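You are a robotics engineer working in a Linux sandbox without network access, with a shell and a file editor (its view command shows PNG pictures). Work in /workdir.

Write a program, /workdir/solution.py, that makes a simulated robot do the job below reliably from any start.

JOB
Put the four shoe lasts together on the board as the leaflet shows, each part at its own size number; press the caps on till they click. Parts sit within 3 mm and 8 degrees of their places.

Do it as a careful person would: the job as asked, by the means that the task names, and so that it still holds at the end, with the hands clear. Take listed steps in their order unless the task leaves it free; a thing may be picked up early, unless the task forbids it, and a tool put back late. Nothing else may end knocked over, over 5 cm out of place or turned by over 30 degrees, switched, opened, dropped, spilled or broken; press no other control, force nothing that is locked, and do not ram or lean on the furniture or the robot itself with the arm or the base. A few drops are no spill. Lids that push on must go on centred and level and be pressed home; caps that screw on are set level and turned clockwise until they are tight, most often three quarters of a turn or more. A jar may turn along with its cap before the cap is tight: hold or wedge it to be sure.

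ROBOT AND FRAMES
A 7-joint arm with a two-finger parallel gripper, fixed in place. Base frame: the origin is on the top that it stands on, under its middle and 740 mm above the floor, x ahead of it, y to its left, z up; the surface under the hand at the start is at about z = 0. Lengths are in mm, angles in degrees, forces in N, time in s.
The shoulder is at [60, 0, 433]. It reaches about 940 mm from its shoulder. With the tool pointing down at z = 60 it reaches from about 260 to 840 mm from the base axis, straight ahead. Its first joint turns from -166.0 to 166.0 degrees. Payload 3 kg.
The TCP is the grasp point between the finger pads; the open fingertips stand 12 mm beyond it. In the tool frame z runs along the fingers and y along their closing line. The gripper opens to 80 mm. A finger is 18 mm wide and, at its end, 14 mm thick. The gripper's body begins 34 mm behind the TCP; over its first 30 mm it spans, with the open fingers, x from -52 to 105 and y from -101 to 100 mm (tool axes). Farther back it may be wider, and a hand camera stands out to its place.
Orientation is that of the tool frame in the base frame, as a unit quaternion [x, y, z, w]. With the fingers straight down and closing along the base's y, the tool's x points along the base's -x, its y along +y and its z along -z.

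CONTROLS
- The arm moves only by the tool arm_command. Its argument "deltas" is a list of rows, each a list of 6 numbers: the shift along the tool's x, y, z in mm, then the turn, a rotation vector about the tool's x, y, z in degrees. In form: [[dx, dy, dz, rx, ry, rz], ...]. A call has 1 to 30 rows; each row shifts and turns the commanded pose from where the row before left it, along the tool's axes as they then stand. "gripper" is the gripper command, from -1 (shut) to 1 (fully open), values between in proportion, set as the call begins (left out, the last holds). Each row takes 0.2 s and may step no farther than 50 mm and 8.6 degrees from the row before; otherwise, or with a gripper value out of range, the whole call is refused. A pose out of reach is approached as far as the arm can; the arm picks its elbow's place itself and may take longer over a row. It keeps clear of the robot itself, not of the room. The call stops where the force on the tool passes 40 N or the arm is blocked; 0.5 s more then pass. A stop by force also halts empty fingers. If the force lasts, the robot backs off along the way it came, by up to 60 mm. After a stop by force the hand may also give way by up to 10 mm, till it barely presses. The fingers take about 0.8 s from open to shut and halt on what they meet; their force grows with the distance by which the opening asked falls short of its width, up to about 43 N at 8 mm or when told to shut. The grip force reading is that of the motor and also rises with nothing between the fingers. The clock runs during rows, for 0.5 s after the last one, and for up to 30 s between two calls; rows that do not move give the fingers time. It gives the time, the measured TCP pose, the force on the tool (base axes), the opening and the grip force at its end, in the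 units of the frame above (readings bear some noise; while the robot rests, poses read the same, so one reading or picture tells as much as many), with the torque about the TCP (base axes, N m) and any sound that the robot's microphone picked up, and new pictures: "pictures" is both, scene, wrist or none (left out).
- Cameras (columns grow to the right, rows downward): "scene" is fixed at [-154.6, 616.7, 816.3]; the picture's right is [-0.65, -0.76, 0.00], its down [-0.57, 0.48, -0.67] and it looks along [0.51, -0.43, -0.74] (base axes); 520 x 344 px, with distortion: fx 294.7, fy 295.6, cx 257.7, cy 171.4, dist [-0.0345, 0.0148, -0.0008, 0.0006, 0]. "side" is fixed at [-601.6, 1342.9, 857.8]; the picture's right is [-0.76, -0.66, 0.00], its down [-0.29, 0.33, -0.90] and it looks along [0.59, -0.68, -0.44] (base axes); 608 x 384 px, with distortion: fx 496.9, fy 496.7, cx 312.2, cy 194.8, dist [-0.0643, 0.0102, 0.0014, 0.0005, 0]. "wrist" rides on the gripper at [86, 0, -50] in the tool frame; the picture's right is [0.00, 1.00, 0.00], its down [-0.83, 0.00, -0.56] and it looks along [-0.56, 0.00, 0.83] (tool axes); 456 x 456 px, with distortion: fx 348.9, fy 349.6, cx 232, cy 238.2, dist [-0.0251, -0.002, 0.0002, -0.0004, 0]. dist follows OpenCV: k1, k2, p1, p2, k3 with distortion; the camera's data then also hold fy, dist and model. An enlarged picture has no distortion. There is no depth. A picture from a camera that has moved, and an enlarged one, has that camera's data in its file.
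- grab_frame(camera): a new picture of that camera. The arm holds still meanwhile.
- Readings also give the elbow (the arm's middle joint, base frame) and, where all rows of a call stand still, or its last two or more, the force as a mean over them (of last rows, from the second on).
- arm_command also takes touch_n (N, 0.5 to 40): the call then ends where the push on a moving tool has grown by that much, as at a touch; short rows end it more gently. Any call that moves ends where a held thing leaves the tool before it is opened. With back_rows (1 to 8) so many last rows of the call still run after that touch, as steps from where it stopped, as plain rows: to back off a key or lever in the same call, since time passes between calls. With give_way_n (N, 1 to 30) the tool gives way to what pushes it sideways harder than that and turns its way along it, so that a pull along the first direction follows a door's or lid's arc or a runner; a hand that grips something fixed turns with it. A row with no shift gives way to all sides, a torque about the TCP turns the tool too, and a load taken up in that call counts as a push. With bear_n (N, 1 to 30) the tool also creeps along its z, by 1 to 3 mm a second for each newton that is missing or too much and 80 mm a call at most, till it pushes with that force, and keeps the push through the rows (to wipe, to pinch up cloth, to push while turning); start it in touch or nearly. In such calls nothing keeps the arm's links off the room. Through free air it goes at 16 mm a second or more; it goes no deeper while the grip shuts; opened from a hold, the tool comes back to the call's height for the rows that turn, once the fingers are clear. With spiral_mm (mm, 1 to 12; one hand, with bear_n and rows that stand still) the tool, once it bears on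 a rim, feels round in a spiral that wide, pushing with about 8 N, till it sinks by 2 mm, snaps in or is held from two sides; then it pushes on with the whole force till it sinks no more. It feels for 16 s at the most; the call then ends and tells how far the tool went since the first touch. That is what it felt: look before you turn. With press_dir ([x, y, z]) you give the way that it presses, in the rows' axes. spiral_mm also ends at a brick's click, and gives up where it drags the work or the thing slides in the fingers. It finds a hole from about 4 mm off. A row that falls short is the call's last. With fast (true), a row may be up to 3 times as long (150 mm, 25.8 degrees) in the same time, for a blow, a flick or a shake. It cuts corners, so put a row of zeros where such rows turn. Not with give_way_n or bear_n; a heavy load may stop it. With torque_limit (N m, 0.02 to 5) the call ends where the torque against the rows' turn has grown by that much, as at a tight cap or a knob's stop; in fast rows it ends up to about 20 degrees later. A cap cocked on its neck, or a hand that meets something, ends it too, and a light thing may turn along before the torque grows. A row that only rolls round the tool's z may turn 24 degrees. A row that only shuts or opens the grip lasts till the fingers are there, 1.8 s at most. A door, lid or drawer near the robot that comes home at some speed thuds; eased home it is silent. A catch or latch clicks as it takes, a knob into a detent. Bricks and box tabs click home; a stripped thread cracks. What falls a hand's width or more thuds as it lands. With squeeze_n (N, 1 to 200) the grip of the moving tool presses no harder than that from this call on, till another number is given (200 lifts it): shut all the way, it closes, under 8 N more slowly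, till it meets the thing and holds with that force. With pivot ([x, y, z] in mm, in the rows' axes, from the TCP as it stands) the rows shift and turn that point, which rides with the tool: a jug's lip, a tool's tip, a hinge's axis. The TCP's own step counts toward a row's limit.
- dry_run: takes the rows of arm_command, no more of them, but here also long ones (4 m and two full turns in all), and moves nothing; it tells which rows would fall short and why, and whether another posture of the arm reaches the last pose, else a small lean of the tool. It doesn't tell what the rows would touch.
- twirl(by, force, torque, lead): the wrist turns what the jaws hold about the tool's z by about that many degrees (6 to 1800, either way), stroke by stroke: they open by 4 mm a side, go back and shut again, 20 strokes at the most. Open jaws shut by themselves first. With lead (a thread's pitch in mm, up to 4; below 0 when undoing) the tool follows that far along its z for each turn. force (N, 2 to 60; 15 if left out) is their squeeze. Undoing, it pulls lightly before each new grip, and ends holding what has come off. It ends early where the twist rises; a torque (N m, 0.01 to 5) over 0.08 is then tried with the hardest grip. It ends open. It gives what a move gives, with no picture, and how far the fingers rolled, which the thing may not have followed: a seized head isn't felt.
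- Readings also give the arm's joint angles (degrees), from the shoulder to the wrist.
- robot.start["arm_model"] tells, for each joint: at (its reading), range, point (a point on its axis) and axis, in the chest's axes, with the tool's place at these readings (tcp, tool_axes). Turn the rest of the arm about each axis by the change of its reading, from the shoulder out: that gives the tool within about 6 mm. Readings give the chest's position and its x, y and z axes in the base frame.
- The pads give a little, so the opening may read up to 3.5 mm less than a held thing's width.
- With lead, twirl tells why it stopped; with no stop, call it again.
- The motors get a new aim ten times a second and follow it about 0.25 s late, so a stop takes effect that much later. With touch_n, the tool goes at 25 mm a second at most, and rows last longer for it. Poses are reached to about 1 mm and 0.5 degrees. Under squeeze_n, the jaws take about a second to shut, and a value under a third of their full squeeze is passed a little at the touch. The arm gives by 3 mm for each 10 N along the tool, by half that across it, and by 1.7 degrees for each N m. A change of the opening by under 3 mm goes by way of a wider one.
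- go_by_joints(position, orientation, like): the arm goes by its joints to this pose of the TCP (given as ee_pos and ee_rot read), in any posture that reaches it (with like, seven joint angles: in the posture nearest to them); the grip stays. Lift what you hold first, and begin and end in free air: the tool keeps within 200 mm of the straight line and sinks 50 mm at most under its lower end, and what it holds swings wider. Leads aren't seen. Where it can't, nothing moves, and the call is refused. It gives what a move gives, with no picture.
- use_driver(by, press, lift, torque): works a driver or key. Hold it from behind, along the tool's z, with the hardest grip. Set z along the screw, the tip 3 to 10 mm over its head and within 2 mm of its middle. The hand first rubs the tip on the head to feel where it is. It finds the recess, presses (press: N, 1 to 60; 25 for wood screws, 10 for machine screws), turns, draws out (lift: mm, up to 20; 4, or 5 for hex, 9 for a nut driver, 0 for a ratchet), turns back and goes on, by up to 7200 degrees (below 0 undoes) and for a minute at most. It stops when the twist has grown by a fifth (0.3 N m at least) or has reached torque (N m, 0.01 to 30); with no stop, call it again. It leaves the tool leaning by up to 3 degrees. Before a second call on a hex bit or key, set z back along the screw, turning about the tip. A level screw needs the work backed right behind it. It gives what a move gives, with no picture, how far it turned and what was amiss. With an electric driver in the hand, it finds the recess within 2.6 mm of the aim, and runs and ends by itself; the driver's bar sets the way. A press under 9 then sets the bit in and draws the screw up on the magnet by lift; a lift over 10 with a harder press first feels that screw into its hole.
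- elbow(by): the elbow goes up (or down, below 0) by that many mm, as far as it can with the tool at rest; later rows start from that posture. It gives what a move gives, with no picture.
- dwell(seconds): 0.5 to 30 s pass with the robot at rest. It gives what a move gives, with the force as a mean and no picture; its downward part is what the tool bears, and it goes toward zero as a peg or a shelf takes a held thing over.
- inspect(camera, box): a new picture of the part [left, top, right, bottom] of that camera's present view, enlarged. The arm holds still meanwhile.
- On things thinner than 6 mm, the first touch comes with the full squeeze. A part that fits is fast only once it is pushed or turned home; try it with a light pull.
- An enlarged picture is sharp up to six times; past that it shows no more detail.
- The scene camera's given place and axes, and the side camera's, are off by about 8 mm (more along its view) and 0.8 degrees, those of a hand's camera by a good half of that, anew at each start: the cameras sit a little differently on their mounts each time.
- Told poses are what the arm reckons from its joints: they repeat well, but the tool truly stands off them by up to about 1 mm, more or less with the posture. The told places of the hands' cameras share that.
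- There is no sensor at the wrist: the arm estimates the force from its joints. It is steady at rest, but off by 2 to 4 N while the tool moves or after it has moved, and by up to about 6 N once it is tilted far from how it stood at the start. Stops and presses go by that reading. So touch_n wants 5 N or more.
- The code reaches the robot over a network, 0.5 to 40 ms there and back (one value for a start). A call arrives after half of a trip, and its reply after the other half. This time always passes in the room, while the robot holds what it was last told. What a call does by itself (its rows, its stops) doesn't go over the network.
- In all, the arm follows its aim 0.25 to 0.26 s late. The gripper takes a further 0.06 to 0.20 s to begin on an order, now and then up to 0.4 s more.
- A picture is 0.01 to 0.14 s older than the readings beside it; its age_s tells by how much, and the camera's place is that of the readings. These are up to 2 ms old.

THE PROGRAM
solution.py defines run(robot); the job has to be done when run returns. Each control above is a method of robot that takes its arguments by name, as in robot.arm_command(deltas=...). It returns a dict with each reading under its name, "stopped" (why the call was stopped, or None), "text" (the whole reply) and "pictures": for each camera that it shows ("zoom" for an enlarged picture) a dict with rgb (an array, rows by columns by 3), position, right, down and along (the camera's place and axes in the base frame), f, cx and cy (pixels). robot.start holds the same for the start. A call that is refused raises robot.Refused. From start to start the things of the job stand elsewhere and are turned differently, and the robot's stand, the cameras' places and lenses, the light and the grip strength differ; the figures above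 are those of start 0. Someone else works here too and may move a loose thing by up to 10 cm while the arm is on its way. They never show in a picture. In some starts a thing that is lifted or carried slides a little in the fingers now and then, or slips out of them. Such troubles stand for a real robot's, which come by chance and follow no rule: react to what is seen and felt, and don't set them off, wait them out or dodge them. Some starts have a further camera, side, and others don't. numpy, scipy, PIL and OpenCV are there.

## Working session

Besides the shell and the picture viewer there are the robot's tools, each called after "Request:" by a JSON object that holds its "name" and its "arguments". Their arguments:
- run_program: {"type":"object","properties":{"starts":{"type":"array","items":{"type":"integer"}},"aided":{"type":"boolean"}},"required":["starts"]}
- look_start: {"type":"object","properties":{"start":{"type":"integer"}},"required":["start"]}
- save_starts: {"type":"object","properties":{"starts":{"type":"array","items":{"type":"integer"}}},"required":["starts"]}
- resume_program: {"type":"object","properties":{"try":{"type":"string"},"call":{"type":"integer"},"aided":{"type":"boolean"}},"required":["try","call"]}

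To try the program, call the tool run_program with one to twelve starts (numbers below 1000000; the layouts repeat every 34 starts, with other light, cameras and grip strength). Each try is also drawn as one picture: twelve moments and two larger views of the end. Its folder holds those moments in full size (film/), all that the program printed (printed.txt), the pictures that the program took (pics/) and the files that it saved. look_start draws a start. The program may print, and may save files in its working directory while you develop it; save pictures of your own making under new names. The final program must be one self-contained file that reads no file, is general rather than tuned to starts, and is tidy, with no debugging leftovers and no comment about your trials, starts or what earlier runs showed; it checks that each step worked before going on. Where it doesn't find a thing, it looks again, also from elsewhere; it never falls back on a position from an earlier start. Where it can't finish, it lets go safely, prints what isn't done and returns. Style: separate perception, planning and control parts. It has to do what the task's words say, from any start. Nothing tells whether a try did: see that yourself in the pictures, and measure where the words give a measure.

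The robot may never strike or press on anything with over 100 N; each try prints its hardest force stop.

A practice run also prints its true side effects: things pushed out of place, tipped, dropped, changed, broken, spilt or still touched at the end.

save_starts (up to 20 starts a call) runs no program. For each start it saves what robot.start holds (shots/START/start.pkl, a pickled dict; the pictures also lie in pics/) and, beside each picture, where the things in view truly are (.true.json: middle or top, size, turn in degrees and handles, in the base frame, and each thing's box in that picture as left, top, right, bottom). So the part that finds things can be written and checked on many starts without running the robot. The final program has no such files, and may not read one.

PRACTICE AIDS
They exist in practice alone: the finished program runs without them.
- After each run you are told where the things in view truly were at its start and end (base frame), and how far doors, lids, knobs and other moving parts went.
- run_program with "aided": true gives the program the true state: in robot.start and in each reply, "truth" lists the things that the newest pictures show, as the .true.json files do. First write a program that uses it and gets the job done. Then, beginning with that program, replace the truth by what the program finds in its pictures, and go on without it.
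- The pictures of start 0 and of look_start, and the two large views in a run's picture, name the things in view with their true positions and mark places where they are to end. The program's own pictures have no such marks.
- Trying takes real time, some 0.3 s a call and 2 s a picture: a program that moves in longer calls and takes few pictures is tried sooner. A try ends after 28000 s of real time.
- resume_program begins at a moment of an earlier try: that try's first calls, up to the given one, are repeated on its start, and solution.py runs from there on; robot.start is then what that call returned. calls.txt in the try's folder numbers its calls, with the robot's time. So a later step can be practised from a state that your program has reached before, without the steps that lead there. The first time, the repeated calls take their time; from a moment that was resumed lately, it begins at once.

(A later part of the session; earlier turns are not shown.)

Request:
{"name": "run_program", "arguments": {"starts": [3412,3413,3414,3415,3416,3417,3418,3419,3420,3421,3422]}}

```text
start 3412: the program ran to its end; ended at 612 s after 492 calls; force stops 1, the hardest at 40 N; side effects: none; picture: runs/036_start3412/film.png
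truly, at the start (base frame, mm): heel block middle [241.0, -464.0, 30.0], turned -99.0 degrees; last forepart middle [541.0, 407.0, 25.0], turned -154.0 degrees; heel block middle [196.0, 334.0, 32.0], turned -103.0 degrees; last forepart middle [311.0, -315.0, 27.0], turned -136.0 degrees; heel block middle [101.0, -288.0, 33.0], turned 90.0 degrees; last forepart middle [260.0, 460.0, 28.0], turned -175.0 degrees; heel block middle [66.0, 423.0, 35.0], turned 147.0 degrees; last forepart middle [371.0, -143.0, 30.0], turned -84.0 degrees; size cap middle [-13.0, 462.0, 6.0], turned -120.0 degrees; size cap middle [486.0, -226.0, 6.0], turned -4.0 degrees; size cap middle [159.0, -143.0, 6.0], turned 117.0 degrees; size cap middle [409.0, 282.0, 6.0], turned 38.0 degrees; leaflet middle [551.0, 50.0, 133.0], turned -89.0 degrees
truly, at the end (base frame, mm): heel block middle [338.0, 218.0, 44.0], turned -89.0 degrees; last forepart middle [272.0, 218.0, 39.0], turned -89.0 degrees; heel block middle [340.0, 126.0, 46.0], turned -90.0 degrees; last forepart middle [268.0, 127.0, 41.0], turned -89.0 degrees; heel block middle [343.0, 34.0, 47.0], turned -90.0 degrees; last forepart middle [263.0, 34.0, 42.0], turned -89.0 degrees; heel block middle [347.0, -58.0, 49.0], turned -90.0 degrees; last forepart middle [261.0, -57.0, 44.0], turned -89.0 degrees; size cap middle [343.0, 218.0, 75.0], turned 47.0 degrees; size cap middle [346.0, 126.0, 78.0], turned -46.0 degrees; size cap middle [350.0, 34.0, 81.0], turned 67.0 degrees; size cap middle [354.0, -58.0, 84.0], turned 30.0 degrees; leaflet middle [551.0, 50.0, 133.0], turned -89.0 degrees
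heel 25: it is not between the fingers
cap 21: the arm stopped: stopped in row 7: the held thing left the tool; the commanded pose is now the measured one
All four lasts are together.

start 3413: the program ran to its end; ended at 500 s after 447 calls; force stops 0; side effects: none; picture: runs/036_start3413/film.png
truly, at the start (base frame, mm): heel block middle [239.0, -340.0, 30.0], turned -21.0 degrees; last forepart middle [620.0, 320.0, 25.0], turned -83.0 degrees; heel block middle [256.0, 503.0, 32.0], turned 51.0 degrees; last forepart middle [461.0, -368.0, 27.0], turned 93.0 degrees; heel block middle [255.0, -466.0, 33.0], turned -71.0 degrees; last forepart middle [87.0, 415.0, 28.0], turned 129.0 degrees; heel block middle [187.0, 268.0, 35.0], turned 34.0 degrees; last forepart middle [322.0, -258.0, 30.0], turned -88.0 degrees; size cap middle [510.0, 335.0, 6.0], turned -20.0 degrees; size cap middle [327.0, -331.0, 6.0], turned -54.0 degrees; size cap middle [449.0, 408.0, 6.0], turned 43.0 degrees; leaflet middle [578.0, 1.0, 133.0], turned -87.0 degrees
truly, at the end (base frame, mm): heel block middle [388.0, 168.0, 44.0], turned -89.0 degrees; last forepart middle [322.0, 168.0, 39.0], turned -89.0 degrees; heel block middle [390.0, 76.0, 46.0], turned -89.0 degrees; last forepart middle [318.0, 76.0, 41.0], turned -89.0 degrees; heel block middle [394.0, -16.0, 47.0], turned -91.0 degrees; last forepart middle [314.0, -14.0, 42.0], turned -89.0 degrees; heel block middle [396.0, -108.0, 49.0], turned -90.0 degrees; last forepart middle [311.0, -107.0, 44.0], turned -90.0 degrees; size cap middle [393.0, 168.0, 75.0], turned -151.0 degrees; size cap middle [396.0, 76.0, 78.0], turned 5.0 degrees; size cap middle [400.0, -16.0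, 81.0], turned 47.0 degrees; size cap middle [404.0, -108.0, 84.0], turned -123.0 degrees; leaflet middle [578.0, 1.0, 133.0], turned -87.0 degrees
heel 27: it is not between the fingers
All four lasts are together.

start 3414: the program ran to its end; ended at 876 s after 736 calls; force stops 0; side effects: none; picture: runs/036_start3414/film.png
truly, at the start (base frame, mm): heel block middle [294.0, -295.0, 30.0], turned -69.0 degrees; last forepart middle [357.0, 317.0, 25.0], turned 26.0 degrees; heel block middle [413.0, 448.0, 32.0], turned 42.0 degrees; last forepart middle [433.0, -300.0, 27.0], turned -5.0 degrees; heel block middle [341.0, -414.0, 33.0], turned 168.0 degrees; last forepart middle [241.0, 294.0, 28.0], turned -2.0 degrees; heel block middle [164.0, 476.0, 35.0], turned -117.0 degrees; last forepart middle [540.0, -449.0, 30.0], turned 162.0 degrees; size cap middle [314.0, 400.0, 6.0], turned 13.0 degrees; size cap middle [32.0, -327.0, 6.0], turned 106.0 degrees; size cap middle [179.0, -465.0, 6.0], turned 95.0 degrees; size cap middle [491.0, 237.0, 6.0], turned 165.0 degrees
truly, at the end (base frame, mm): heel block middle [388.0, 118.0, 44.0], turned -90.0 degrees; last forepart middle [323.0, 120.0, 39.0], turned -90.0 degrees; heel block middle [391.0, 26.0, 46.0], turned -90.0 degrees; last forepart middle [319.0, 28.0, 41.0], turned -90.0 degrees; heel block middle [393.0, -66.0, 47.0], turned -91.0 degrees; last forepart middle [314.0, -64.0, 42.0], turned -90.0 degrees; heel block middle [396.0, -158.0, 49.0], turned -90.0 degrees; last forepart middle [311.0, -156.0, 44.0], turned -90.0 degrees; size cap middle [394.0, 118.0, 75.0], turned -48.0 degrees; size cap middle [397.0, 26.0, 78.0], turned 136.0 degrees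; size cap middle [400.0, -66.0, 81.0], turned -152.0 degrees; size cap middle [403.0, -158.0, 84.0], turned 55.0 degrees; leaflet middle [598.0, -19.0, 133.0], turned -90.0 degrees
heel 23: the arm stopped: stopped in row 12: the held thing left the tool; the commanded pose is now the measured one
heel 25: the arm stopped: stopped in row 5: the held thing left the tool; the commanded pose is now the measured one
heel 23: the arm stopped: stopped in row 10: the held thing left the tool; the commanded pose is now the measured one
forepart 25: the arm stopped: stopped in row 2: the held thing left the tool; the commanded pose is now the measured one
All four lasts are together.

start 3415: the program ran to its end; ended at 486 s after 401 calls; force stops 0; side effects: none; picture: runs/036_start3415/film.png
truly, at the start (base frame, mm): heel block middle [195.0, -246.0, 30.0], turned -175.0 degrees; last forepart middle [255.0, 297.0, 25.0], turned 162.0 degrees; heel block middle [405.0, 310.0, 32.0], turned 162.0 degrees; last forepart middle [449.0, -311.0, 27.0], turned -81.0 degrees; heel block middle [337.0, -473.0, 33.0], turned 104.0 degrees; last forepart middle [494.0, 449.0, 28.0], turned -46.0 degrees; heel block middle [261.0, 477.0, 35.0], turned 131.0 degrees; last forepart middle [405.0, -223.0, 30.0], turned -88.0 degrees; size cap middle [155.0, 224.0, 6.0], turned -42.0 degrees; size cap middle [275.0, -312.0, 6.0], turned 148.0 degrees; size cap middle [312.0, -207.0, 6.0], turned 3.0 degrees; size cap middle [178.0, 309.0, 6.0], turned -115.0 degrees; leaflet middle [598.0, 15.0, 133.0], turned -91.0 degrees
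truly, at the end (base frame, mm): heel block middle [388.0, 168.0, 44.0], turned -90.0 degrees; last forepart middle [322.0, 169.0, 39.0], turned -90.0 degrees; heel block middle [390.0, 76.0, 46.0], turned -90.0 degrees; last forepart middle [318.0, 77.0, 41.0], turned -90.0 degrees; heel block middle [393.0, -16.0, 47.0], turned -89.0 degrees; last forepart middle [314.0, -14.0, 42.0], turned -91.0 degrees; heel block middle [397.0, -108.0, 49.0], turned -90.0 degrees; last forepart middle [311.0, -107.0, 44.0], turned -90.0 degrees; size cap middle [393.0, 168.0, 75.0], turned -116.0 degrees; size cap middle [396.0, 76.0, 78.0], turned 128.0 degrees; size cap middle [400.0, -16.0, 81.0], turned -37.0 degrees; size cap middle [404.0, -108.0, 84.0], turned 25.0 degrees; leaflet middle [598.0, 15.0, 133.0], turned -91.0 degrees
All four lasts are together.

start 3416: the program ran to its end; ended at 425 s after 359 calls; force stops 0; side effects: none; picture: runs/036_start3416/film.png
truly, at the start (base frame, mm): heel block middle [176.0, -348.0, 30.0], turned -106.0 degrees; last forepart middle [154.0, 407.0, 25.0], turned 73.0 degrees; heel block middle [352.0, 366.0, 32.0], turned -129.0 degrees; last forepart middle [64.0, -304.0, 27.0], turned -52.0 degrees; heel block middle [510.0, -419.0, 33.0], turned 76.0 degrees; last forepart middle [275.0, 505.0, 28.0], turned -92.0 degrees; heel block middle [466.0, 383.0, 35.0], turned -105.0 degrees; last forepart middle [310.0, -319.0, 30.0], turned -63.0 degrees; size cap middle [177.0, 280.0, 6.0], turned -14.0 degrees; size cap middle [302.0, -207.0, 6.0], turned -37.0 degrees; size cap middle [423.0, -259.0, 6.0], turned 122.0 degrees; size cap middle [333.0, 267.0, 6.0], turned 139.0 degrees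; leaflet middle [544.0, 17.0, 133.0], turned -91.0 degrees
truly, at the end (base frame, mm): heel block middle [338.0, 168.0, 44.0], turned -90.0 degrees; last forepart middle [272.0, 168.0, 39.0], turned -90.0 degrees; heel block middle [340.0, 76.0, 46.0], turned -90.0 degrees; last forepart middle [268.0, 77.0, 41.0], turned -90.0 degrees; heel block middle [343.0, -16.0, 47.0], turned -90.0 degrees; last forepart middle [265.0, -15.0, 42.0], turned -90.0 degrees; heel block middle [346.0, -108.0, 49.0], turned -90.0 degrees; last forepart middle [260.0, -107.0, 44.0], turned -90.0 degrees; size cap middle [343.0, 168.0, 75.0], turned -23.0 degrees; size cap middle [346.0, 76.0, 78.0], turned 13.0 degrees; size cap middle [350.0, -16.0, 81.0], turned -178.0 degrees; size cap middle [353.0, -108.0, 84.0], turned 78.0 degrees; leaflet middle [544.0, 17.0, 133.0], turned -91.0 degrees
All four lasts are together.

start 3417: the program ran to its end; ended at 497 s after 431 calls; force stops 0; side effects: none; picture: runs/036_start3417/film.png
truly, at the start (base frame, mm): heel block middle [138.0, -425.0, 30.0], turned 80.0 degrees; last forepart middle [410.0, 182.0, 25.0], turned -50.0 degrees; heel block middle [199.0, 224.0, 32.0], turned 143.0 degrees; last forepart middle [416.0, -465.0, 27.0], turned -164.0 degrees; heel block middle [518.0, -397.0, 33.0], turned 145.0 degrees; last forepart middle [411.0, 315.0, 28.0], turned -166.0 degrees; heel block middle [228.0, 351.0, 35.0], turned -12.0 degrees; last forepart middle [305.0, -361.0, 30.0], turned 168.0 degrees; size cap middle [169.0, 151.0, 6.0], turned -140.0 degrees; size cap middle [317.0, -599.0, 6.0], turned -32.0 degrees; size cap middle [197.0, -364.0, 6.0], turned 94.0 degrees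; size cap middle [284.0, 233.0, 6.0], turned -103.0 degrees; leaflet middle [573.0, -101.0, 133.0], turned -93.0 degrees
truly, at the end (base frame, mm): heel block middle [388.0, 68.0, 44.0], turned -89.0 degrees; last forepart middle [323.0, 68.0, 39.0], turned -89.0 degrees; heel block middle [391.0, -24.0, 46.0], turned -90.0 degrees; last forepart middle [318.0, -23.0, 41.0], turned -90.0 degrees; heel block middle [393.0, -116.0, 47.0], turned -90.0 degrees; last forepart middle [314.0, -114.0, 42.0], turned -90.0 degrees; heel block middle [396.0, -208.0, 49.0], turned -90.0 degrees; last forepart middle [310.0, -207.0, 44.0], turned -90.0 degrees; size cap middle [393.0, 68.0, 75.0], turned 82.0 degrees; size cap middle [397.0, -24.0, 78.0], turned -152.0 degrees; size cap middle [400.0, -116.0, 81.0], turned 3.0 degrees; size cap middle [403.0, -208.0, 84.0], turned -63.0 degrees; leaflet middle [573.0, -101.0, 133.0], turned -93.0 degrees
heel 25: it has shifted in the fingers
All four lasts are together.

start 3418: the program ran to its end; ended at 643 s after 518 calls; force stops 0; side effects: none; picture: runs/036_start3418/film.png
truly, at the start (base frame, mm): heel block middle [300.0, -593.0, 30.0], turned 98.0 degrees; last forepart middle [342.0, 276.0, 25.0], turned 26.0 degrees; heel block middle [220.0, 237.0, 32.0], turned 20.0 degrees; last forepart middle [196.0, -339.0, 27.0], turned 69.0 degrees; heel block middle [406.0, -348.0, 33.0], turned -68.0 degrees; last forepart middle [614.0, 253.0, 28.0], turned 78.0 degrees; heel block middle [216.0, 386.0, 35.0], turned 157.0 degrees; last forepart middle [472.0, -446.0, 30.0], turned 111.0 degrees; size cap middle [156.0, 74.0, 6.0], turned -70.0 degrees; size cap middle [299.0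, -331.0, 6.0], turned -124.0 degrees; size cap middle [62.0, -359.0, 6.0], turned 58.0 degrees; size cap middle [498.0, 298.0, 6.0], turned -159.0 degrees; leaflet middle [577.0, -95.0, 133.0], turned -89.0 degrees
truly, at the end (base frame, mm): heel block middle [388.0, 68.0, 44.0], turned -90.0 degrees; last forepart middle [322.0, 69.0, 39.0], turned -90.0 degrees; heel block middle [390.0, -24.0, 46.0], turned -89.0 degrees; last forepart middle [318.0, -23.0, 41.0], turned -90.0 degrees; heel block middle [393.0, -116.0, 47.0], turned -90.0 degrees; last forepart middle [314.0, -115.0, 42.0], turned -89.0 degrees; heel block middle [396.0, -208.0, 49.0], turned -90.0 degrees; last forepart middle [310.0, -207.0, 44.0], turned -90.0 degrees; size cap middle [393.0, 68.0, 75.0], turned 92.0 degrees; size cap middle [396.0, -24.0, 78.0], turned 37.0 degrees; size cap middle [400.0, -116.0, 81.0], turned 168.0 degrees; size cap middle [403.0, -208.0, 84.0], turned -149.0 degrees; leaflet middle [577.0, -95.0, 133.0], turned -89.0 degrees
heel 27: the arm stopped: stopped in row 5: the held thing left the tool; the commanded pose is now the measured one
heel 23: the arm stopped: stopped in row 5: the held thing left the tool; the commanded pose is now the measured one
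forepart 27: the arm stopped: stopped in row 5: the held thing left the tool; the commanded pose is now the measured one
forepart 27: the arm stopped: stopped in row 5: the held thing left the tool; the commanded pose is now the measured one
All four lasts are together.

start 3419: the program ran to its end; ended at 451 s after 391 calls; force stops 0; side effects: none; picture: runs/036_start3419/film.png
truly, at the start (base frame, mm): heel block middle [240.0, -183.0, 30.0], turned 147.0 degrees; last forepart middle [498.0, 552.0, 25.0], turned -112.0 degrees; heel block middle [63.0, 451.0, 32.0], turned 160.0 degrees; last forepart middle [380.0, -205.0, 27.0], turned -122.0 degrees; heel block middle [284.0, -390.0, 33.0], turned -18.0 degrees; last forepart middle [384.0, 435.0, 28.0], turned -20.0 degrees; heel block middle [171.0, 354.0, 35.0], turned 97.0 degrees; last forepart middle [481.0, -357.0, 30.0], turned 161.0 degrees; size cap middle [251.0, 417.0, 6.0], turned -2.0 degrees; size cap middle [168.0, -297.0, 6.0], turned -171.0 degrees; size cap middle [300.0, -120.0, 6.0], turned -152.0 degrees; size cap middle [519.0, 404.0, 6.0], turned 82.0 degrees; scrap tray middle [320.0, -770.0, 18.0], turned -88.0 degrees
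truly, at the end (base frame, mm): heel block middle [389.0, 268.0, 44.0], turned -89.0 degrees; last forepart middle [322.0, 268.0, 39.0], turned -89.0 degrees; heel block middle [391.0, 176.0, 46.0], turned -90.0 degrees; last forepart middle [318.0, 177.0, 41.0], turned -90.0 degrees; heel block middle [393.0, 84.0, 47.0], turned -89.0 degrees; last forepart middle [314.0, 84.0, 42.0], turned -89.0 degrees; heel block middle [396.0, -8.0, 49.0], turned -90.0 degrees; last forepart middle [310.0, -7.0, 44.0], turned -89.0 degrees; size cap middle [394.0, 268.0, 75.0], turned -61.0 degrees; size cap middle [396.0, 176.0, 78.0], turned -52.0 degrees; size cap middle [400.0, 84.0, 81.0], turned 78.0 degrees; size cap middle [403.0, -8.0, 84.0], turned 19.0 degrees; leaflet middle [603.0, 45.0, 133.0], turned -90.0 degrees
heel 27: the arm stopped: stopped in row 5: the held thing left the tool; the commanded pose is now the measured one
All four lasts are together.

start 3420: the program ran to its end; ended at 441 s after 386 calls; force stops 0; side effects: none; picture: runs/036_start3420/film.png
truly, at the start (base frame, mm): heel block middle [344.0, -240.0, 30.0], turned -110.0 degrees; last forepart middle [591.0, 594.0, 25.0], turned 88.0 degrees; heel block middle [216.0, 651.0, 32.0], turned -112.0 degrees; last forepart middle [493.0, -260.0, 27.0], turned 53.0 degrees; heel block middle [180.0, -245.0, 33.0], turned -171.0 degrees; last forepart middle [598.0, 411.0, 28.0], turned -74.0 degrees; heel block middle [179.0, 527.0, 35.0], turned -118.0 degrees; last forepart middle [411.0, -124.0, 30.0], turned -111.0 degrees; size cap middle [281.0, 443.0, 6.0], turned -121.0 degrees; size cap middle [345.0, -306.0, 6.0], turned -164.0 degrees; size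 cap middle [205.0, -319.0, 6.0], turned -15.0 degrees; size cap middle [417.0, 466.0, 6.0], turned -166.0 degrees; leaflet middle [591.0, 130.0, 133.0], turned -90.0 degrees
truly, at the end (base frame, mm): heel block middle [388.0, 268.0, 44.0], turned -90.0 degrees; last forepart middle [322.0, 269.0, 39.0], turned -90.0 degrees; heel block middle [391.0, 176.0, 46.0], turned -90.0 degrees; last forepart middle [319.0, 177.0, 41.0], turned -90.0 degrees; heel block middle [393.0, 84.0, 47.0], turned -90.0 degrees; last forepart middle [315.0, 85.0, 42.0], turned -90.0 degrees; heel block middle [396.0, -8.0, 49.0], turned -90.0 degrees; last forepart middle [311.0, -6.0, 44.0], turned -90.0 degrees; size cap middle [393.0, 268.0, 75.0], turned 109.0 degrees; size cap middle [397.0, 176.0, 78.0], turned -14.0 degrees; size cap middle [400.0, 84.0, 81.0], turned 96.0 degrees; size cap middle [403.0, -8.0, 84.0], turned -156.0 degrees; leaflet middle [591.0, 130.0, 133.0], turned -90.0 degrees
All four lasts are together.

start 3421: the program ran to its end; ended at 402 s after 355 calls; force stops 0; side effects: none; picture: runs/036_start3421/film.png
truly, at the start (base frame, mm): heel block middle [480.0, -341.0, 30.0], turned 156.0 degrees; last forepart middle [323.0, 322.0, 25.0], turned 167.0 degrees; heel block middle [507.0, 302.0, 32.0], turned -124.0 degrees; last forepart middle [186.0, -422.0, 27.0], turned -53.0 degrees; heel block middle [270.0, -316.0, 33.0], turned -127.0 degrees; last forepart middle [277.0, 500.0, 28.0], turned 10.0 degrees; heel block middle [168.0, 291.0, 35.0], turned 45.0 degrees; last forepart middle [389.0, -248.0, 30.0], turned 169.0 degrees; size cap middle [419.0, 458.0, 6.0], turned 40.0 degrees; size cap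 middle [306.0, -224.0, 6.0], turned -160.0 degrees; size cap middle [393.0, -517.0, 6.0], turned 169.0 degrees; size cap middle [359.0, 435.0, 6.0], turned 77.0 degrees; leaflet middle [589.0, 25.0, 133.0], turned -91.0 degrees
truly, at the end (base frame, mm): heel block middle [388.0, 168.0, 44.0], turned -89.0 degrees; last forepart middle [322.0, 168.0, 39.0], turned -90.0 degrees; heel block middle [390.0, 76.0, 46.0], turned -90.0 degrees; last forepart middle [318.0, 77.0, 41.0], turned -91.0 degrees; heel block middle [393.0, -16.0, 47.0], turned -90.0 degrees; last forepart middle [314.0, -15.0, 42.0], turned -90.0 degrees; heel block middle [396.0, -108.0, 49.0], turned -90.0 degrees; last forepart middle [309.0, -107.0, 44.0], turned -90.0 degrees; size cap middle [393.0, 168.0, 75.0], turned -48.0 degrees; size cap middle [396.0, 76.0, 78.0], turned -120.0 degrees; size cap middle [400.0, -16.0, 81.0], turned -90.0 degrees; size cap middle [403.0, -108.0, 84.0], turned -152.0 degrees; leaflet middle [589.0, 25.0, 133.0], turned -91.0 degrees
All four lasts are together.

start 3422: the program ran to its end; ended at 633 s after 528 calls; force stops 0; side effects: none; picture: runs/036_start3422/film.png
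truly, at the start (base frame, mm): heel block middle [205.0, -243.0, 30.0], turned 45.0 degrees; last forepart middle [293.0, 314.0, 25.0], turned 159.0 degrees; heel block middle [440.0, 425.0, 32.0], turned -29.0 degrees; last forepart middle [621.0, -317.0, 27.0], turned 22.0 degrees; heel block middle [440.0, -489.0, 33.0], turned -4.0 degrees; last forepart middle [208.0, 507.0, 28.0], turned 159.0 degrees; heel block middle [104.0, 405.0, 35.0], turned 50.0 degrees; last forepart middle [378.0, -230.0, 30.0], turned -89.0 degrees; size cap middle [177.0, 250.0, 6.0], turned 37.0 degrees; size cap middle [527.0, -219.0, 6.0], turned -71.0 degrees; size cap middle [521.0, -259.0, 6.0], turned 174.0 degrees; size cap middle [531.0, 506.0, 6.0], turned -56.0 degrees; leaflet middle [568.0, 61.0, 133.0], turned -88.0 degrees
truly, at the end (base frame, mm): heel block middle [389.0, 168.0, 44.0], turned -90.0 degrees; last forepart middle [322.0, 169.0, 39.0], turned -90.0 degrees; heel block middle [391.0, 76.0, 46.0], turned -90.0 degrees; last forepart middle [656.0, -246.0, 27.0], turned -172.0 degrees; heel block middle [393.0, -16.0, 47.0], turned -91.0 degrees; last forepart middle [314.0, -14.0, 42.0], turned -90.0 degrees; heel block middle [396.0, -108.0, 49.0], turned -90.0 degrees; last forepart middle [309.0, -107.0, 44.0], turned -90.0 degrees; size cap middle [394.0, 168.0, 75.0], turned -153.0 degrees; size cap middle [397.0, 76.0, 78.0], turned -103.0 degrees; size cap middle [400.0, -16.0, 81.0], turned 13.0 degrees; size cap middle [403.0, -108.0, 84.0], turned 153.0 degrees; leaflet middle [568.0, 61.0, 133.0], turned -88.0 degrees
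heel 21: the arm stopped: stopped in row 1: the held thing left the tool; the commanded pose is now the measured one
forepart 23: the arm stopped: stopped in row 3: the held thing left the tool; the commanded pose is now the measured one
forepart 23: the hand does not get at it
forepart 23: the hand does not get at it
forepart 23: the hand does not get at it
forepart 23: the hand does not get at it
Not done: forepart 23
```

```bash
cd /workdir && ls runs | tail -15 && ls runs/036_start3422 && cat runs/036_start3422/printed.txt | tail -40 && wc -l solution.py dev/m*.py
```

```text
034_start234
034_start3406
035_start3406
035_start3411
036_start3412
036_start3413
036_start3414
036_start3415
036_start3416
036_start3417
036_start3418
036_start3419
036_start3420
036_start3421
036_start3422
calls.txt
film
film.png
pics
printed.txt
solution.py
heel 21: the arm stopped: stopped in row 1: the held thing left the tool; the commanded pose is now the measured one
forepart 23: the arm stopped: stopped in row 3: the held thing left the tool; the commanded pose is now the measured one
forepart 23: the hand does not get at it
forepart 23: the hand does not get at it
forepart 23: the hand does not get at it
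forepart 23: the hand does not get at it
Not done: forepart 23
  2154 solution.py
   318 dev/m0_head.py
   683 dev/m1_perc.py
   583 dev/m2_plan.py
   605 dev/m3_ctrl.py
    36 dev/m4_dev.py
    12 dev/mont.py
  4391 total
```

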